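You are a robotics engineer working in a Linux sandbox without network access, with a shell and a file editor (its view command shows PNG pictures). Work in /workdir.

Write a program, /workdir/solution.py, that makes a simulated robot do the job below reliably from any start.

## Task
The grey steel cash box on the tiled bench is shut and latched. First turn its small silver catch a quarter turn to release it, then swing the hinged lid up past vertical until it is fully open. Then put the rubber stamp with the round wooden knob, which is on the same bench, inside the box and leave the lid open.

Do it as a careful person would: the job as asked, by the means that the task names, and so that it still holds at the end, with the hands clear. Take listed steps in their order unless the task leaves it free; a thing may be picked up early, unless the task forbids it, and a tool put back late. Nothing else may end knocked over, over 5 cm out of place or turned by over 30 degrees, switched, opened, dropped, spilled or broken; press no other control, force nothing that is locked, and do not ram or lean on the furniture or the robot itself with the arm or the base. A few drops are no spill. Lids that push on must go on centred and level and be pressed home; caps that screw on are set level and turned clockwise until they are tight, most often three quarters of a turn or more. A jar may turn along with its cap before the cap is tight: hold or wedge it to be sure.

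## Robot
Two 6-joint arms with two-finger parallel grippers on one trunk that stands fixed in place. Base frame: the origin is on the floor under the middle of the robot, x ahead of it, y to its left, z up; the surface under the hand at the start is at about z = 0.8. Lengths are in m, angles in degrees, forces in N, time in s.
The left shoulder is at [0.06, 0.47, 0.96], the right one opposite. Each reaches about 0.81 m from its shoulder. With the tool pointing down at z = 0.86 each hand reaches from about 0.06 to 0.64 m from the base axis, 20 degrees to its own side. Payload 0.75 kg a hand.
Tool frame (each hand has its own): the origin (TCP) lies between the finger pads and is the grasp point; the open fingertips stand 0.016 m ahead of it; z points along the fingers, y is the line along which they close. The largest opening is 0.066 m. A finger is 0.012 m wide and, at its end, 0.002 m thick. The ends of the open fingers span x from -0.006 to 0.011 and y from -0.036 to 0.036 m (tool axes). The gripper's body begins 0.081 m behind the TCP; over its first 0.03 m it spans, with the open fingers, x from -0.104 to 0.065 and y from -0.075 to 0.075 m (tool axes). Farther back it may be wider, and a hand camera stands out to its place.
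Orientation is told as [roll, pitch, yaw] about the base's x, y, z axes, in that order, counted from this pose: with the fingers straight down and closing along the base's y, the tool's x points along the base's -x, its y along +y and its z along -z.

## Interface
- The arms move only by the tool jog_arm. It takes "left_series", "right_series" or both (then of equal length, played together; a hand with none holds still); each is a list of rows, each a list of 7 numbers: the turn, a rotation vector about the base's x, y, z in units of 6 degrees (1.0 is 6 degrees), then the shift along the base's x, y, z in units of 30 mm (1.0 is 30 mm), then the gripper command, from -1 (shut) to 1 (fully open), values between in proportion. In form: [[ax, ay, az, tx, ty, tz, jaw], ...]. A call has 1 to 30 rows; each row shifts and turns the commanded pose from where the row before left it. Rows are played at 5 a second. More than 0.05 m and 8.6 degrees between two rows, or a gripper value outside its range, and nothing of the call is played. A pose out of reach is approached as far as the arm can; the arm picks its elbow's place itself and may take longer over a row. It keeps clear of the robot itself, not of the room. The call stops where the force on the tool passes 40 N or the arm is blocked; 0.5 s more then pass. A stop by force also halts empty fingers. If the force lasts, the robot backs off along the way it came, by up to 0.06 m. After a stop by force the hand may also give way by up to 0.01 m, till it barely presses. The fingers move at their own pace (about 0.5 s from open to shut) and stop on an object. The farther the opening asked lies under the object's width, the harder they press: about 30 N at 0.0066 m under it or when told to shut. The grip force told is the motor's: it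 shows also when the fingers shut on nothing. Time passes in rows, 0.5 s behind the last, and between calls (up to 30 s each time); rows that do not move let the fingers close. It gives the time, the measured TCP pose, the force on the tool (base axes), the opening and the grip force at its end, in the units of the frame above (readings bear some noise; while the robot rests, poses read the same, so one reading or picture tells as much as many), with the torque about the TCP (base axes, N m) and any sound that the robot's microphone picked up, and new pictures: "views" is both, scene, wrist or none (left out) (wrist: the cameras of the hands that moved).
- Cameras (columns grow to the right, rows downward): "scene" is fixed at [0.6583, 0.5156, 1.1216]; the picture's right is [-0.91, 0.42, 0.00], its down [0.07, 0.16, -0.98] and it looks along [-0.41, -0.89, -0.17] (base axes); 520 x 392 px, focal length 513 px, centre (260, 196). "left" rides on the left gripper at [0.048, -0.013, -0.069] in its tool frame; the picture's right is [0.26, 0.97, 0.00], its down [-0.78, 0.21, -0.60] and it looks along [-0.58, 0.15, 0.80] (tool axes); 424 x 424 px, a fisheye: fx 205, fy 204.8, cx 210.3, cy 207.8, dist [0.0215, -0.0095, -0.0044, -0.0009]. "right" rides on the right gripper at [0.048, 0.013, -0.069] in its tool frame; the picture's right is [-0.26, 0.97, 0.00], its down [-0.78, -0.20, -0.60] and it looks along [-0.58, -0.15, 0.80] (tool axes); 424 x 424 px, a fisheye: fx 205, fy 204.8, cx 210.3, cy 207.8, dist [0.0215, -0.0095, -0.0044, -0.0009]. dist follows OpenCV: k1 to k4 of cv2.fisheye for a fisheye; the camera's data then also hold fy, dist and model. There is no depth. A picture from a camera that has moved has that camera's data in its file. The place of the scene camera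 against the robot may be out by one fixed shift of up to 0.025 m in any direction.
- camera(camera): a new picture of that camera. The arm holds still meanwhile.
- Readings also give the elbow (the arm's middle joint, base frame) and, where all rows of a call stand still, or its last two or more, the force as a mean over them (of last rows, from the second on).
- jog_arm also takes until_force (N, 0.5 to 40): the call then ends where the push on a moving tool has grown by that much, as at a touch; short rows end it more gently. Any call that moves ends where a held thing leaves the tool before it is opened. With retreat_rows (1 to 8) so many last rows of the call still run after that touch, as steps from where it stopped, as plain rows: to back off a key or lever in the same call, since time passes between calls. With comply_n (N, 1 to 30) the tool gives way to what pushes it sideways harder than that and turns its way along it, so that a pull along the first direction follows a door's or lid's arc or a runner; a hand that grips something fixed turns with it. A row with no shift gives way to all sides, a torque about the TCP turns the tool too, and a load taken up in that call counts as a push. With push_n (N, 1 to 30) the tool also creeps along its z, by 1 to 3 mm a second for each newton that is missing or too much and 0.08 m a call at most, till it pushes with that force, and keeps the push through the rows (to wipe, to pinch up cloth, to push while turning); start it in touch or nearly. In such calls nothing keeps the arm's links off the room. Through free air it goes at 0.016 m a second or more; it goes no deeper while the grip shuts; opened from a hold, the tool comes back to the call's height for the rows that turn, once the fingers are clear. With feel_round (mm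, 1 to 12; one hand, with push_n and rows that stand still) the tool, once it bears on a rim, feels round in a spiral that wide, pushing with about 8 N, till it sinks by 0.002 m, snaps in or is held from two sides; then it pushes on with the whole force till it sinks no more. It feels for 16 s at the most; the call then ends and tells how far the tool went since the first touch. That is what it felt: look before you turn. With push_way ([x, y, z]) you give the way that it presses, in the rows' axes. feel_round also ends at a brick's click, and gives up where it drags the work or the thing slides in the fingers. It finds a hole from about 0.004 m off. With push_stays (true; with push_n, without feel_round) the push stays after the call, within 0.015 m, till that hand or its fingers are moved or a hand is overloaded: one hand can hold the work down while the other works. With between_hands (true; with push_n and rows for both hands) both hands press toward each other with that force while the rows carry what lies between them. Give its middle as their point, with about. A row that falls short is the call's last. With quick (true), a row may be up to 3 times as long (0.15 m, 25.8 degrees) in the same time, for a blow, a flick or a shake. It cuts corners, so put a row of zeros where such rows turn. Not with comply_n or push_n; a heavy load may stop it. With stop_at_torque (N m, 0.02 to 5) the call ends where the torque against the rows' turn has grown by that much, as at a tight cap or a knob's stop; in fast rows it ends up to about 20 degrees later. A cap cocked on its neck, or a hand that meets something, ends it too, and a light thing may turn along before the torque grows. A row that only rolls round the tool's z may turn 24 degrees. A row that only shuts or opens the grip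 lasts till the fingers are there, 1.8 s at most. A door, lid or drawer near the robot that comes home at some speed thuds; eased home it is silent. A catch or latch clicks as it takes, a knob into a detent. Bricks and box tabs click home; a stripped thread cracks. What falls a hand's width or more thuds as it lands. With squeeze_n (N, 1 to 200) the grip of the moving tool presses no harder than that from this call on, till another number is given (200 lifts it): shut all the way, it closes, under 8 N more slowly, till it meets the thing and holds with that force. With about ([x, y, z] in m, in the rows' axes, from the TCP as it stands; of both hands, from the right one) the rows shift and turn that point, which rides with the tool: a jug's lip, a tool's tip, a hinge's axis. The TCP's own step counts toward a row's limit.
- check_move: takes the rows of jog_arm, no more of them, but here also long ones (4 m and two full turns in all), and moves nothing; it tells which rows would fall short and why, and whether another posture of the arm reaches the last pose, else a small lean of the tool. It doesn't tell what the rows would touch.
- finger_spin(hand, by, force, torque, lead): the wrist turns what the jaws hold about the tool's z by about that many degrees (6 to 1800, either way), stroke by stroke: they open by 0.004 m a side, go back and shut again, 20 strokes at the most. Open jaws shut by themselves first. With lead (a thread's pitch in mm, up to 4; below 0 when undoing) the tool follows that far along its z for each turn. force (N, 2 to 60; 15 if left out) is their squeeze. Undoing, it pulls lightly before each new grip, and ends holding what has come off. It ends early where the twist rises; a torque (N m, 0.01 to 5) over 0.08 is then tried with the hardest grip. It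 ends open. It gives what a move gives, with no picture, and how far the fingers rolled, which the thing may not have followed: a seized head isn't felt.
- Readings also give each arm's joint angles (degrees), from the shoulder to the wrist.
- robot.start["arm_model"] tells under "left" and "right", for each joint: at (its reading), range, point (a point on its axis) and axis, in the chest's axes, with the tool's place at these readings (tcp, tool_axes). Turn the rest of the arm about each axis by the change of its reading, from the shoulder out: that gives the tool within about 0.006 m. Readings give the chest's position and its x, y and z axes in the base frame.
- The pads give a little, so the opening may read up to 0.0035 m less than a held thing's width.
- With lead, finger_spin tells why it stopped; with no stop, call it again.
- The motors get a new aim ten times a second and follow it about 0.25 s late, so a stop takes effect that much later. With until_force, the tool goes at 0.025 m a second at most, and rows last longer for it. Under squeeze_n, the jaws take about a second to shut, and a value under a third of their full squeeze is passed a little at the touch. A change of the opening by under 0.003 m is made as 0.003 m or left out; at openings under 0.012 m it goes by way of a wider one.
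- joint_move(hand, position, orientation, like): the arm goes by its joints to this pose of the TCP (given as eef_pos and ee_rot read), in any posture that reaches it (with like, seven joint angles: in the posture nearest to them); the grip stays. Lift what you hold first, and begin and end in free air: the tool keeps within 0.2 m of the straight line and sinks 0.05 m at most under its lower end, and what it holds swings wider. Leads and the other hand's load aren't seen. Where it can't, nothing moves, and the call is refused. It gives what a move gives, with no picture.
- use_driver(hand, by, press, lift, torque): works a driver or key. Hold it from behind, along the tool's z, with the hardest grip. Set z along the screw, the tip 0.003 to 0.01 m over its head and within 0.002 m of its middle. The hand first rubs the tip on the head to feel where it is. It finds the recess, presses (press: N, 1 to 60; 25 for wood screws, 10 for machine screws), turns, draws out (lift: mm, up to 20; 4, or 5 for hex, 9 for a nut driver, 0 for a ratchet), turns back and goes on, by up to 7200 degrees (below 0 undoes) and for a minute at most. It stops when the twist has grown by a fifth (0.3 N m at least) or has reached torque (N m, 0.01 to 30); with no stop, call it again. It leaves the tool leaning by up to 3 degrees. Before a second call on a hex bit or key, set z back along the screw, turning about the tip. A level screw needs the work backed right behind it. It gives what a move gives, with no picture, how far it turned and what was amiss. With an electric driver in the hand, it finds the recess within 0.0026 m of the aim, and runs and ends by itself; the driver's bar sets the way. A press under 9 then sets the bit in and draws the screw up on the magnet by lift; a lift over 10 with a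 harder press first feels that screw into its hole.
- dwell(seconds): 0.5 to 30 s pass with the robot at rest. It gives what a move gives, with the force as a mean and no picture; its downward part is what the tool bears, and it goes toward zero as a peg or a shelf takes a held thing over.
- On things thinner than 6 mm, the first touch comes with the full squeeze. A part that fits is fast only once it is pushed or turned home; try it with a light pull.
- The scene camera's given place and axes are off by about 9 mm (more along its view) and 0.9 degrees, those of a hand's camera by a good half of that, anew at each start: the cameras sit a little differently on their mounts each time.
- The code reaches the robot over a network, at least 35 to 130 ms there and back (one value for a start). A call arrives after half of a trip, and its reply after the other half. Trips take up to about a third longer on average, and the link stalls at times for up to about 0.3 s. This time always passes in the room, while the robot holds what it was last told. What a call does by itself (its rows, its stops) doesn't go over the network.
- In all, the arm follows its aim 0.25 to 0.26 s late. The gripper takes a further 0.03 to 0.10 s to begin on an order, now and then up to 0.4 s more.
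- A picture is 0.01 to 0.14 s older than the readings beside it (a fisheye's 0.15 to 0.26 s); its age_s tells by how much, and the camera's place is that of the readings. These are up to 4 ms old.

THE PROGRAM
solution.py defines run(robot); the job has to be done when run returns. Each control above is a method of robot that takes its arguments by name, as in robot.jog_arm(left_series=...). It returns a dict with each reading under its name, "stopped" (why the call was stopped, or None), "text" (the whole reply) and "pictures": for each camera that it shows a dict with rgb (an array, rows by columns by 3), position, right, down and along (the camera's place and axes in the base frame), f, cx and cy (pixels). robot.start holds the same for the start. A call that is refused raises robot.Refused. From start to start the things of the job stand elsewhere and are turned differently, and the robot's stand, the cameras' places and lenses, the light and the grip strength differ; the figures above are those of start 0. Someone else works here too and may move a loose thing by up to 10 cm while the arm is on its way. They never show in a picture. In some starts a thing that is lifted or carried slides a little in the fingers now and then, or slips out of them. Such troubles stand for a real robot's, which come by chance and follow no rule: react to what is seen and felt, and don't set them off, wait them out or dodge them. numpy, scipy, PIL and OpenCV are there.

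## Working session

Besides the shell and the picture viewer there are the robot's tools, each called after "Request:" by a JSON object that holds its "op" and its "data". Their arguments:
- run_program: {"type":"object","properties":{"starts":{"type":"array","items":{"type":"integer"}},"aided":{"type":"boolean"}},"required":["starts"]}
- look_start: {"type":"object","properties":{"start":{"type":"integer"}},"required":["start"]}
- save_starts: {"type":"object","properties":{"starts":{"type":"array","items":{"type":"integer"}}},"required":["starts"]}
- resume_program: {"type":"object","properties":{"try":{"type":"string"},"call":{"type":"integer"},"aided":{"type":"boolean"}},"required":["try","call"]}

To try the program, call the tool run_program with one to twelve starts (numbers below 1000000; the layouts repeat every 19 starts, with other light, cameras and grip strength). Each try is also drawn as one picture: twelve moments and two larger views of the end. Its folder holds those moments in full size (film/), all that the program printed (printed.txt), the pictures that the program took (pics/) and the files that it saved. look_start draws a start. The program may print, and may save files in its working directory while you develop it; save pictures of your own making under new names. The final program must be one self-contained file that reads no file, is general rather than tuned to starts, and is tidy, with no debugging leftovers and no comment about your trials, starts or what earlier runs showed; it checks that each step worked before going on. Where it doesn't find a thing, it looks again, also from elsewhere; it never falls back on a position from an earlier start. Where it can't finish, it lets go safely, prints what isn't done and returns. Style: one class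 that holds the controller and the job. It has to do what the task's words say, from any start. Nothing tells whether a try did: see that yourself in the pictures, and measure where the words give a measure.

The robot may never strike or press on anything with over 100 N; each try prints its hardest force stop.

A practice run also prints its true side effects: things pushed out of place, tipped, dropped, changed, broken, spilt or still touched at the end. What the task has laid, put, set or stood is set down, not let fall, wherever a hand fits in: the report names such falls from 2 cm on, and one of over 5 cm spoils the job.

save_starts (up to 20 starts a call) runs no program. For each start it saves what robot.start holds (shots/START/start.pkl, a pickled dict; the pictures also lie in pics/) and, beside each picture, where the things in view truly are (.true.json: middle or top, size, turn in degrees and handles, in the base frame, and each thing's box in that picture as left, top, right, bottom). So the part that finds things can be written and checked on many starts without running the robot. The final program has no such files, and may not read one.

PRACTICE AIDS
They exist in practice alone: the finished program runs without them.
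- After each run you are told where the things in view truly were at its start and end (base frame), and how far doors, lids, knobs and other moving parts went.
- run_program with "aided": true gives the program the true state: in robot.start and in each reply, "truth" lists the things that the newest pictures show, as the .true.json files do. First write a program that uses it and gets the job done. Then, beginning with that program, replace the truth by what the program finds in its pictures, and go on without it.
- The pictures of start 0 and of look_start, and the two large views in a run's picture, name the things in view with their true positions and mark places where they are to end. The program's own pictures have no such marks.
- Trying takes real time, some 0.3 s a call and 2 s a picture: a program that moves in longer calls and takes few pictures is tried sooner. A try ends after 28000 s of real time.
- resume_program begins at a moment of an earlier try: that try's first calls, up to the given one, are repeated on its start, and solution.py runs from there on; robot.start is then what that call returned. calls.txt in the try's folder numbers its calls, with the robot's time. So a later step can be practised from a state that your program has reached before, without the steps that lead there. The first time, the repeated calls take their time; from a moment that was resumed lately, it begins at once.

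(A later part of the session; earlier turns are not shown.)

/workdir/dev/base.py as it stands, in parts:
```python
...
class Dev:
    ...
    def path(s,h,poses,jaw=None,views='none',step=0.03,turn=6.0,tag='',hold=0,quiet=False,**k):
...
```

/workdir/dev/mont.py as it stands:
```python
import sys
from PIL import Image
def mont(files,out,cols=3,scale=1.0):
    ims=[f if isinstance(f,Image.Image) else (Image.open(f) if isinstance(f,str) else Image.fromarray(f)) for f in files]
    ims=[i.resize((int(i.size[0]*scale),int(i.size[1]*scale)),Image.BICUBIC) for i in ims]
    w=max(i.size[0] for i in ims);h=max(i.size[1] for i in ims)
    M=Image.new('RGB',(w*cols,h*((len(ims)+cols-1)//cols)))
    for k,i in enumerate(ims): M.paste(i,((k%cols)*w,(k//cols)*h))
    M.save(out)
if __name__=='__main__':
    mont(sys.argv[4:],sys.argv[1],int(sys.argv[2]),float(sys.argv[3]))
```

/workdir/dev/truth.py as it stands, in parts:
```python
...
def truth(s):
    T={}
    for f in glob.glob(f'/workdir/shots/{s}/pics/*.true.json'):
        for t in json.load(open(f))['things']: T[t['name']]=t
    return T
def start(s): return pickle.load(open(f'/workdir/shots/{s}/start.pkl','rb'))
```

View /workdir/pics/a.png

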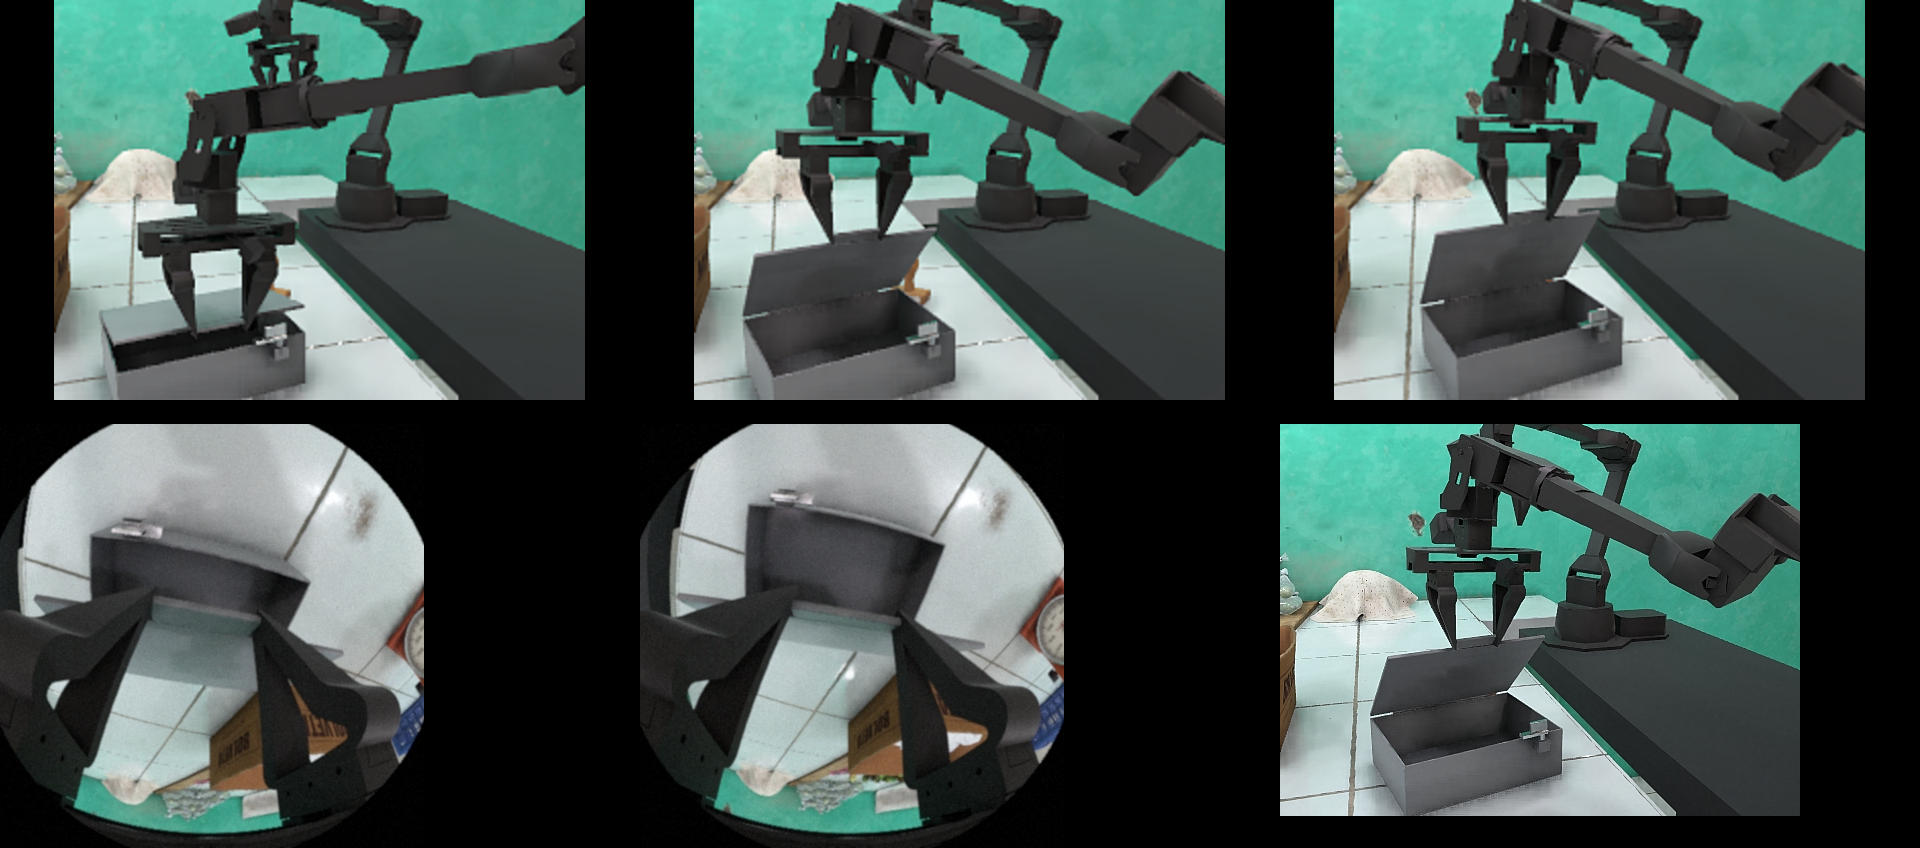

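```bash
cd /workdir; python - <<'E'
import sys,glob,pickle; sys.path.insert(0,'dev')
from mont import *
ims=[]
for f in sorted(glob.glob('runs/00[346]_start*/log.pkl')):
    L=pickle.load(open(f,'rb'))
    print(f,[(r.get('tag'),[k[0] for k in r['pictures']]) for r in L[1:] if r['pictures']])
    if '006' in f: continue
    got=[p['rgb'] for r in L[1:] for h,p in r['pictures'].items() if h!='scene' and r.get('tag') in('survey','box','stamp')]
    ims+=[got[0],got[2],got[-1]] if len(got)>3 else []
mont(ims[:18],'pics/a.png',6,0.72)
E
```

```text
runs/003_start0/log.pkl [(None, ['l']), (None, ['l']), (None, ['l']), (None, ['l']), (None, ['l']), (None, ['l']), (None, ['l']), (None, ['s', 'l']), (None, ['l'])]
runs/004_start1/log.pkl [('park', ['r']), ('survey', ['l']), ('box', ['l']), ('catch', ['l']), ('catch', ['l']), ('catch', ['l']), ('catch', ['l']), ('up', ['l']), ('stamp', ['r']), ('stamp', ['r'])]
runs/004_start10/log.pkl [('park', ['r']), ('survey', ['l']), ('box', ['l']), ('catch', ['l']), ('catch', ['l']), ('catch', ['l']), ('catch', ['l']), ('up', ['l']), ('stamp', ['r']), ('stamp', ['r'])]
runs/004_start2/log.pkl [('park', ['l']), ('survey', ['r']), ('box', ['r']), ('catch', ['r']), ('catch', ['r']), ('catch', ['r']), ('catch', ['r']), ('up', ['r']), ('stamp', ['r']), ('stamp', ['r'])]
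runs/004_start3/log.pkl [('park', ['r']), ('survey', ['l']), ('box', ['l']), ('catch', ['l']), ('catch', ['l']), ('catch', ['l']), ('catch', ['l']), ('up', ['l']), ('stamp', ['r']), ('stamp', ['r'])]
runs/004_start5/log.pkl [('park', ['r']), ('survey', ['l']), ('box', ['l']), ('catch', ['l']), ('catch', ['l']), ('catch', ['l']), ('catch', ['l']), ('up', ['l']), ('stamp', ['r']), ('stamp', ['r'])]
runs/004_start7/log.pkl [('park', ['l']), ('survey', ['r']), ('box', ['r']), ('catch', ['r']), ('catch', ['r']), ('catch', ['r']), ('catch', ['r']), ('up', ['r']), ('stamp', ['r']), ('stamp', ['r'])]
runs/006_start12/log.pkl [('', ['s', 'l']), ('', ['l']), ('', ['l']), ('', ['s', 'l']), ('', ['r']), ('', ['r']), ('', ['r']), ('', ['r'])]
runs/006_start14/log.pkl [('', ['s', 'l']), ('', ['l']), ('', ['l']), ('', ['s', 'l']), ('', ['r']), ('', ['r']), ('', ['r']), ('', ['r'])]
runs/006_start6/log.pkl [('', ['s', 'l']), ('', ['l']), ('', ['l']), ('', ['s', 'l']), ('', ['r']), ('', ['r']), ('', ['r']), ('', ['r'])]
runs/006_start8/log.pkl [('', ['s', 'l']), ('', ['l']), ('', ['l']), ('', ['s', 'l']), ('', ['r']), ('', ['r']), ('', ['r']), ('', ['r'])]
```

View /workdir/pics/a.png

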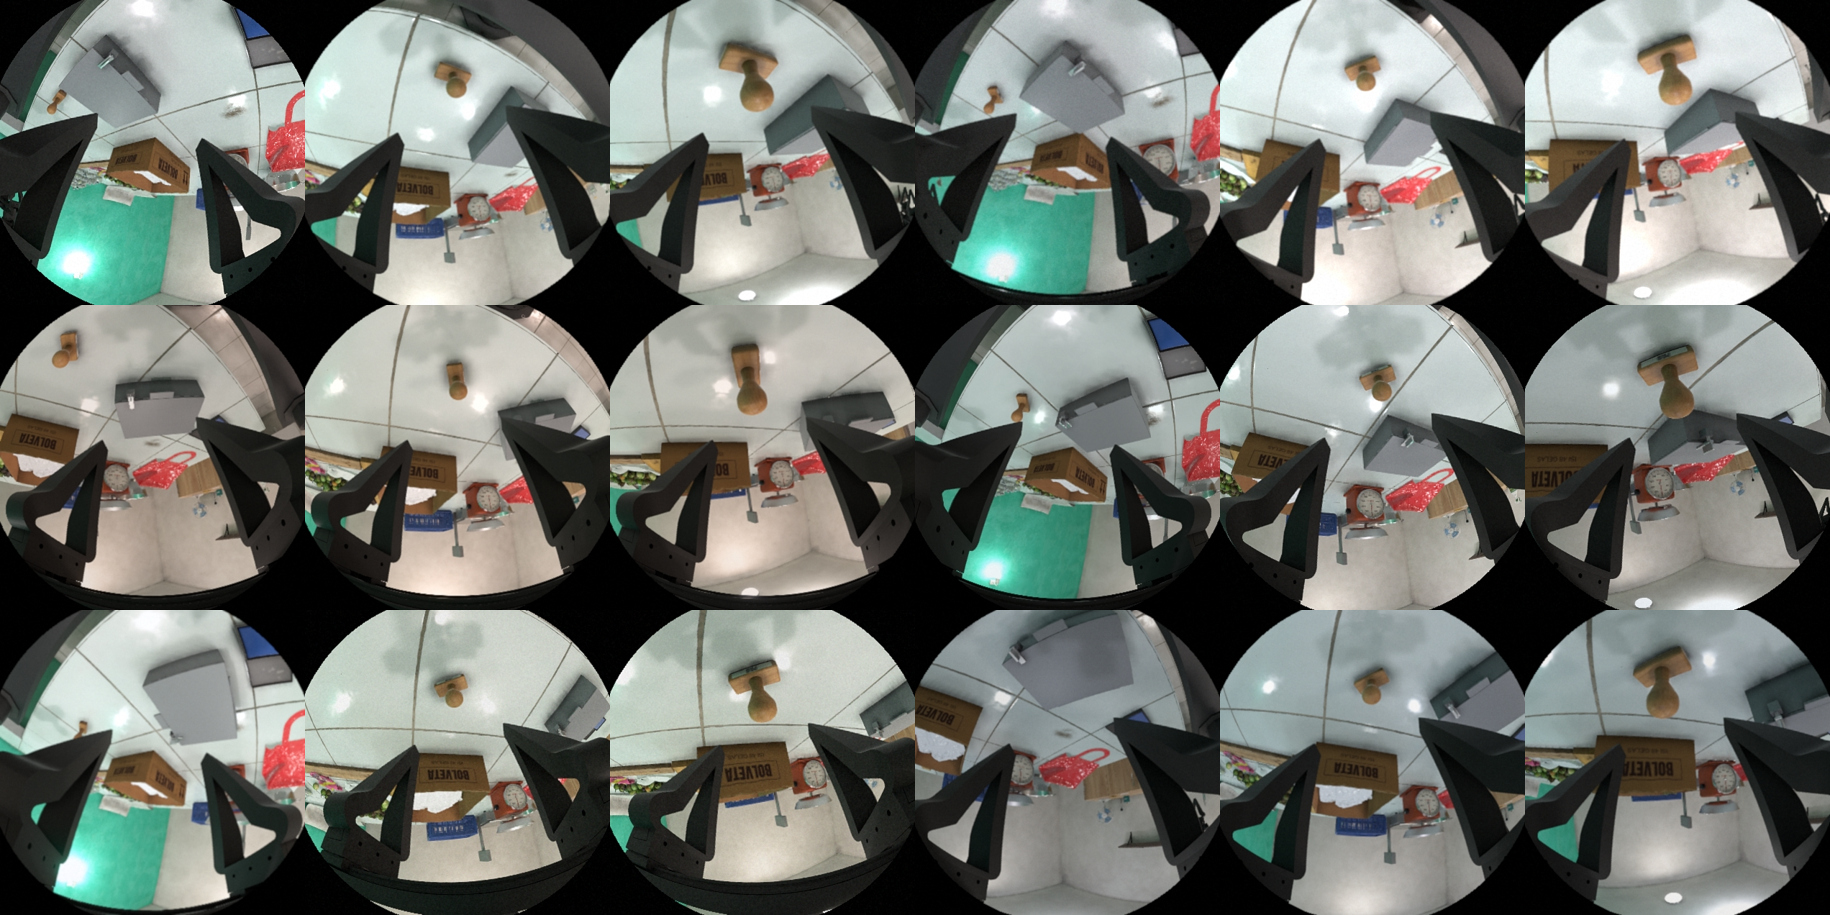

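```bash
cd /workdir; python - <<'E'
import sys,glob,pickle; sys.path.insert(0,'dev')
from mont import *; from vis0 import *; from truth import *
L=pickle.load(open('runs/011_start10/log.pkl','rb'))
for r in L[-13:]: print(r.get('tag'),r['left_joint angles'],[l for l in r['text'].split('\n') if 'reach' in l])
ims=[]
for s in range(19):
    d=start(s); c=Cam(d['pictures']['scene']); st=truth(s).get('rubber stamp'); p=np.array(st['centre']); uv=c.w2p(p); dist=np.linalg.norm(p-c.p)
    if dist<0.72 and 40<uv[0]<480 and 50<uv[1]<345:
        x,y=uv.astype(int); ims.append(c.rgb[y-50:y+46,x-40:x+40]); print(s,dist,c.p,c.f,st['yaw'])
ims=[cv2.resize(i,None,fx=4,fy=4,interpolation=cv2.INTER_CUBIC) for i in ims[:4]]
for s in (1,3,5,7):
    r=pickle.load(open(f'runs/004_start{s}/log.pkl','rb'))[-1]; ims.append(cv2.resize(r['pictures']['right']['rgb'][40:168,150:257],None,fx=3,fy=3,interpolation=cv2.INTER_CUBIC))
mont(ims,'pics/a.png',4,1)
E
```

```text
lid20 [43.2, 42.0, 0.0, 51.1, 0.1, 87.5, -36.8] []
lid30 [44.0, 45.7, 0.0, 39.3, -0.1, 95.4, -36.4] []
lid40 [44.9, 56.2, 0.0, 14.4, -0.2, 109.2, -34.8] []
lid50 [45.9, 56.2, 0.0, 12.3, -0.2, 111.6, -33.1] []
lid60 [47.3, 54.3, 0.0, 13.3, 0.0, 111.6, -32.5] []
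lid70 [47.3, 51.8, 0.0, 18.5, -0.1, 109.0, -32.4] ['left hand out of reach, approached as far as the arm can: row 3 (row 3: the arm is stretched; short by 0.007 m and 1.0 degrees)']
lid80 [49.8, 53.2, 0.0, 16.5, -0.5, 110.4, -29.9] []
lid90 [51.3, 54.8, 0.0, 13.3, -0.1, 110.8, -29.0] []
lid95 [51.8, 54.2, 0.0, 18.8, 0.0, 107.5, -27.9] []
lid100 [52.3, 56.0, 0.0, 12.7, 0.4, 110.7, -27.7] ['left hand out of reach, approached as far as the arm can: row 3 (row 3: the arm is stretched; short by 0.01 m and 1.0 degrees)']
look [52.3, 56.1, 0.0, 12.7, 0.4, 110.7, -27.7] []
open [52.4, 56.1, 0.0, 12.5, 0.5, 110.8, -27.9] []
up [52.4, 53.5, 0.0, 12.2, 0.5, 113.3, -28.2] ['left hand out of reach, approached as far as the arm can: row 4 (row 4: the arm is stretched; short by 0.009 m and 0.0 degrees)']
2 0.6915417051776416 [ 0.9466 -0.3359  1.2726] [503.8 503.8] -154.0
```

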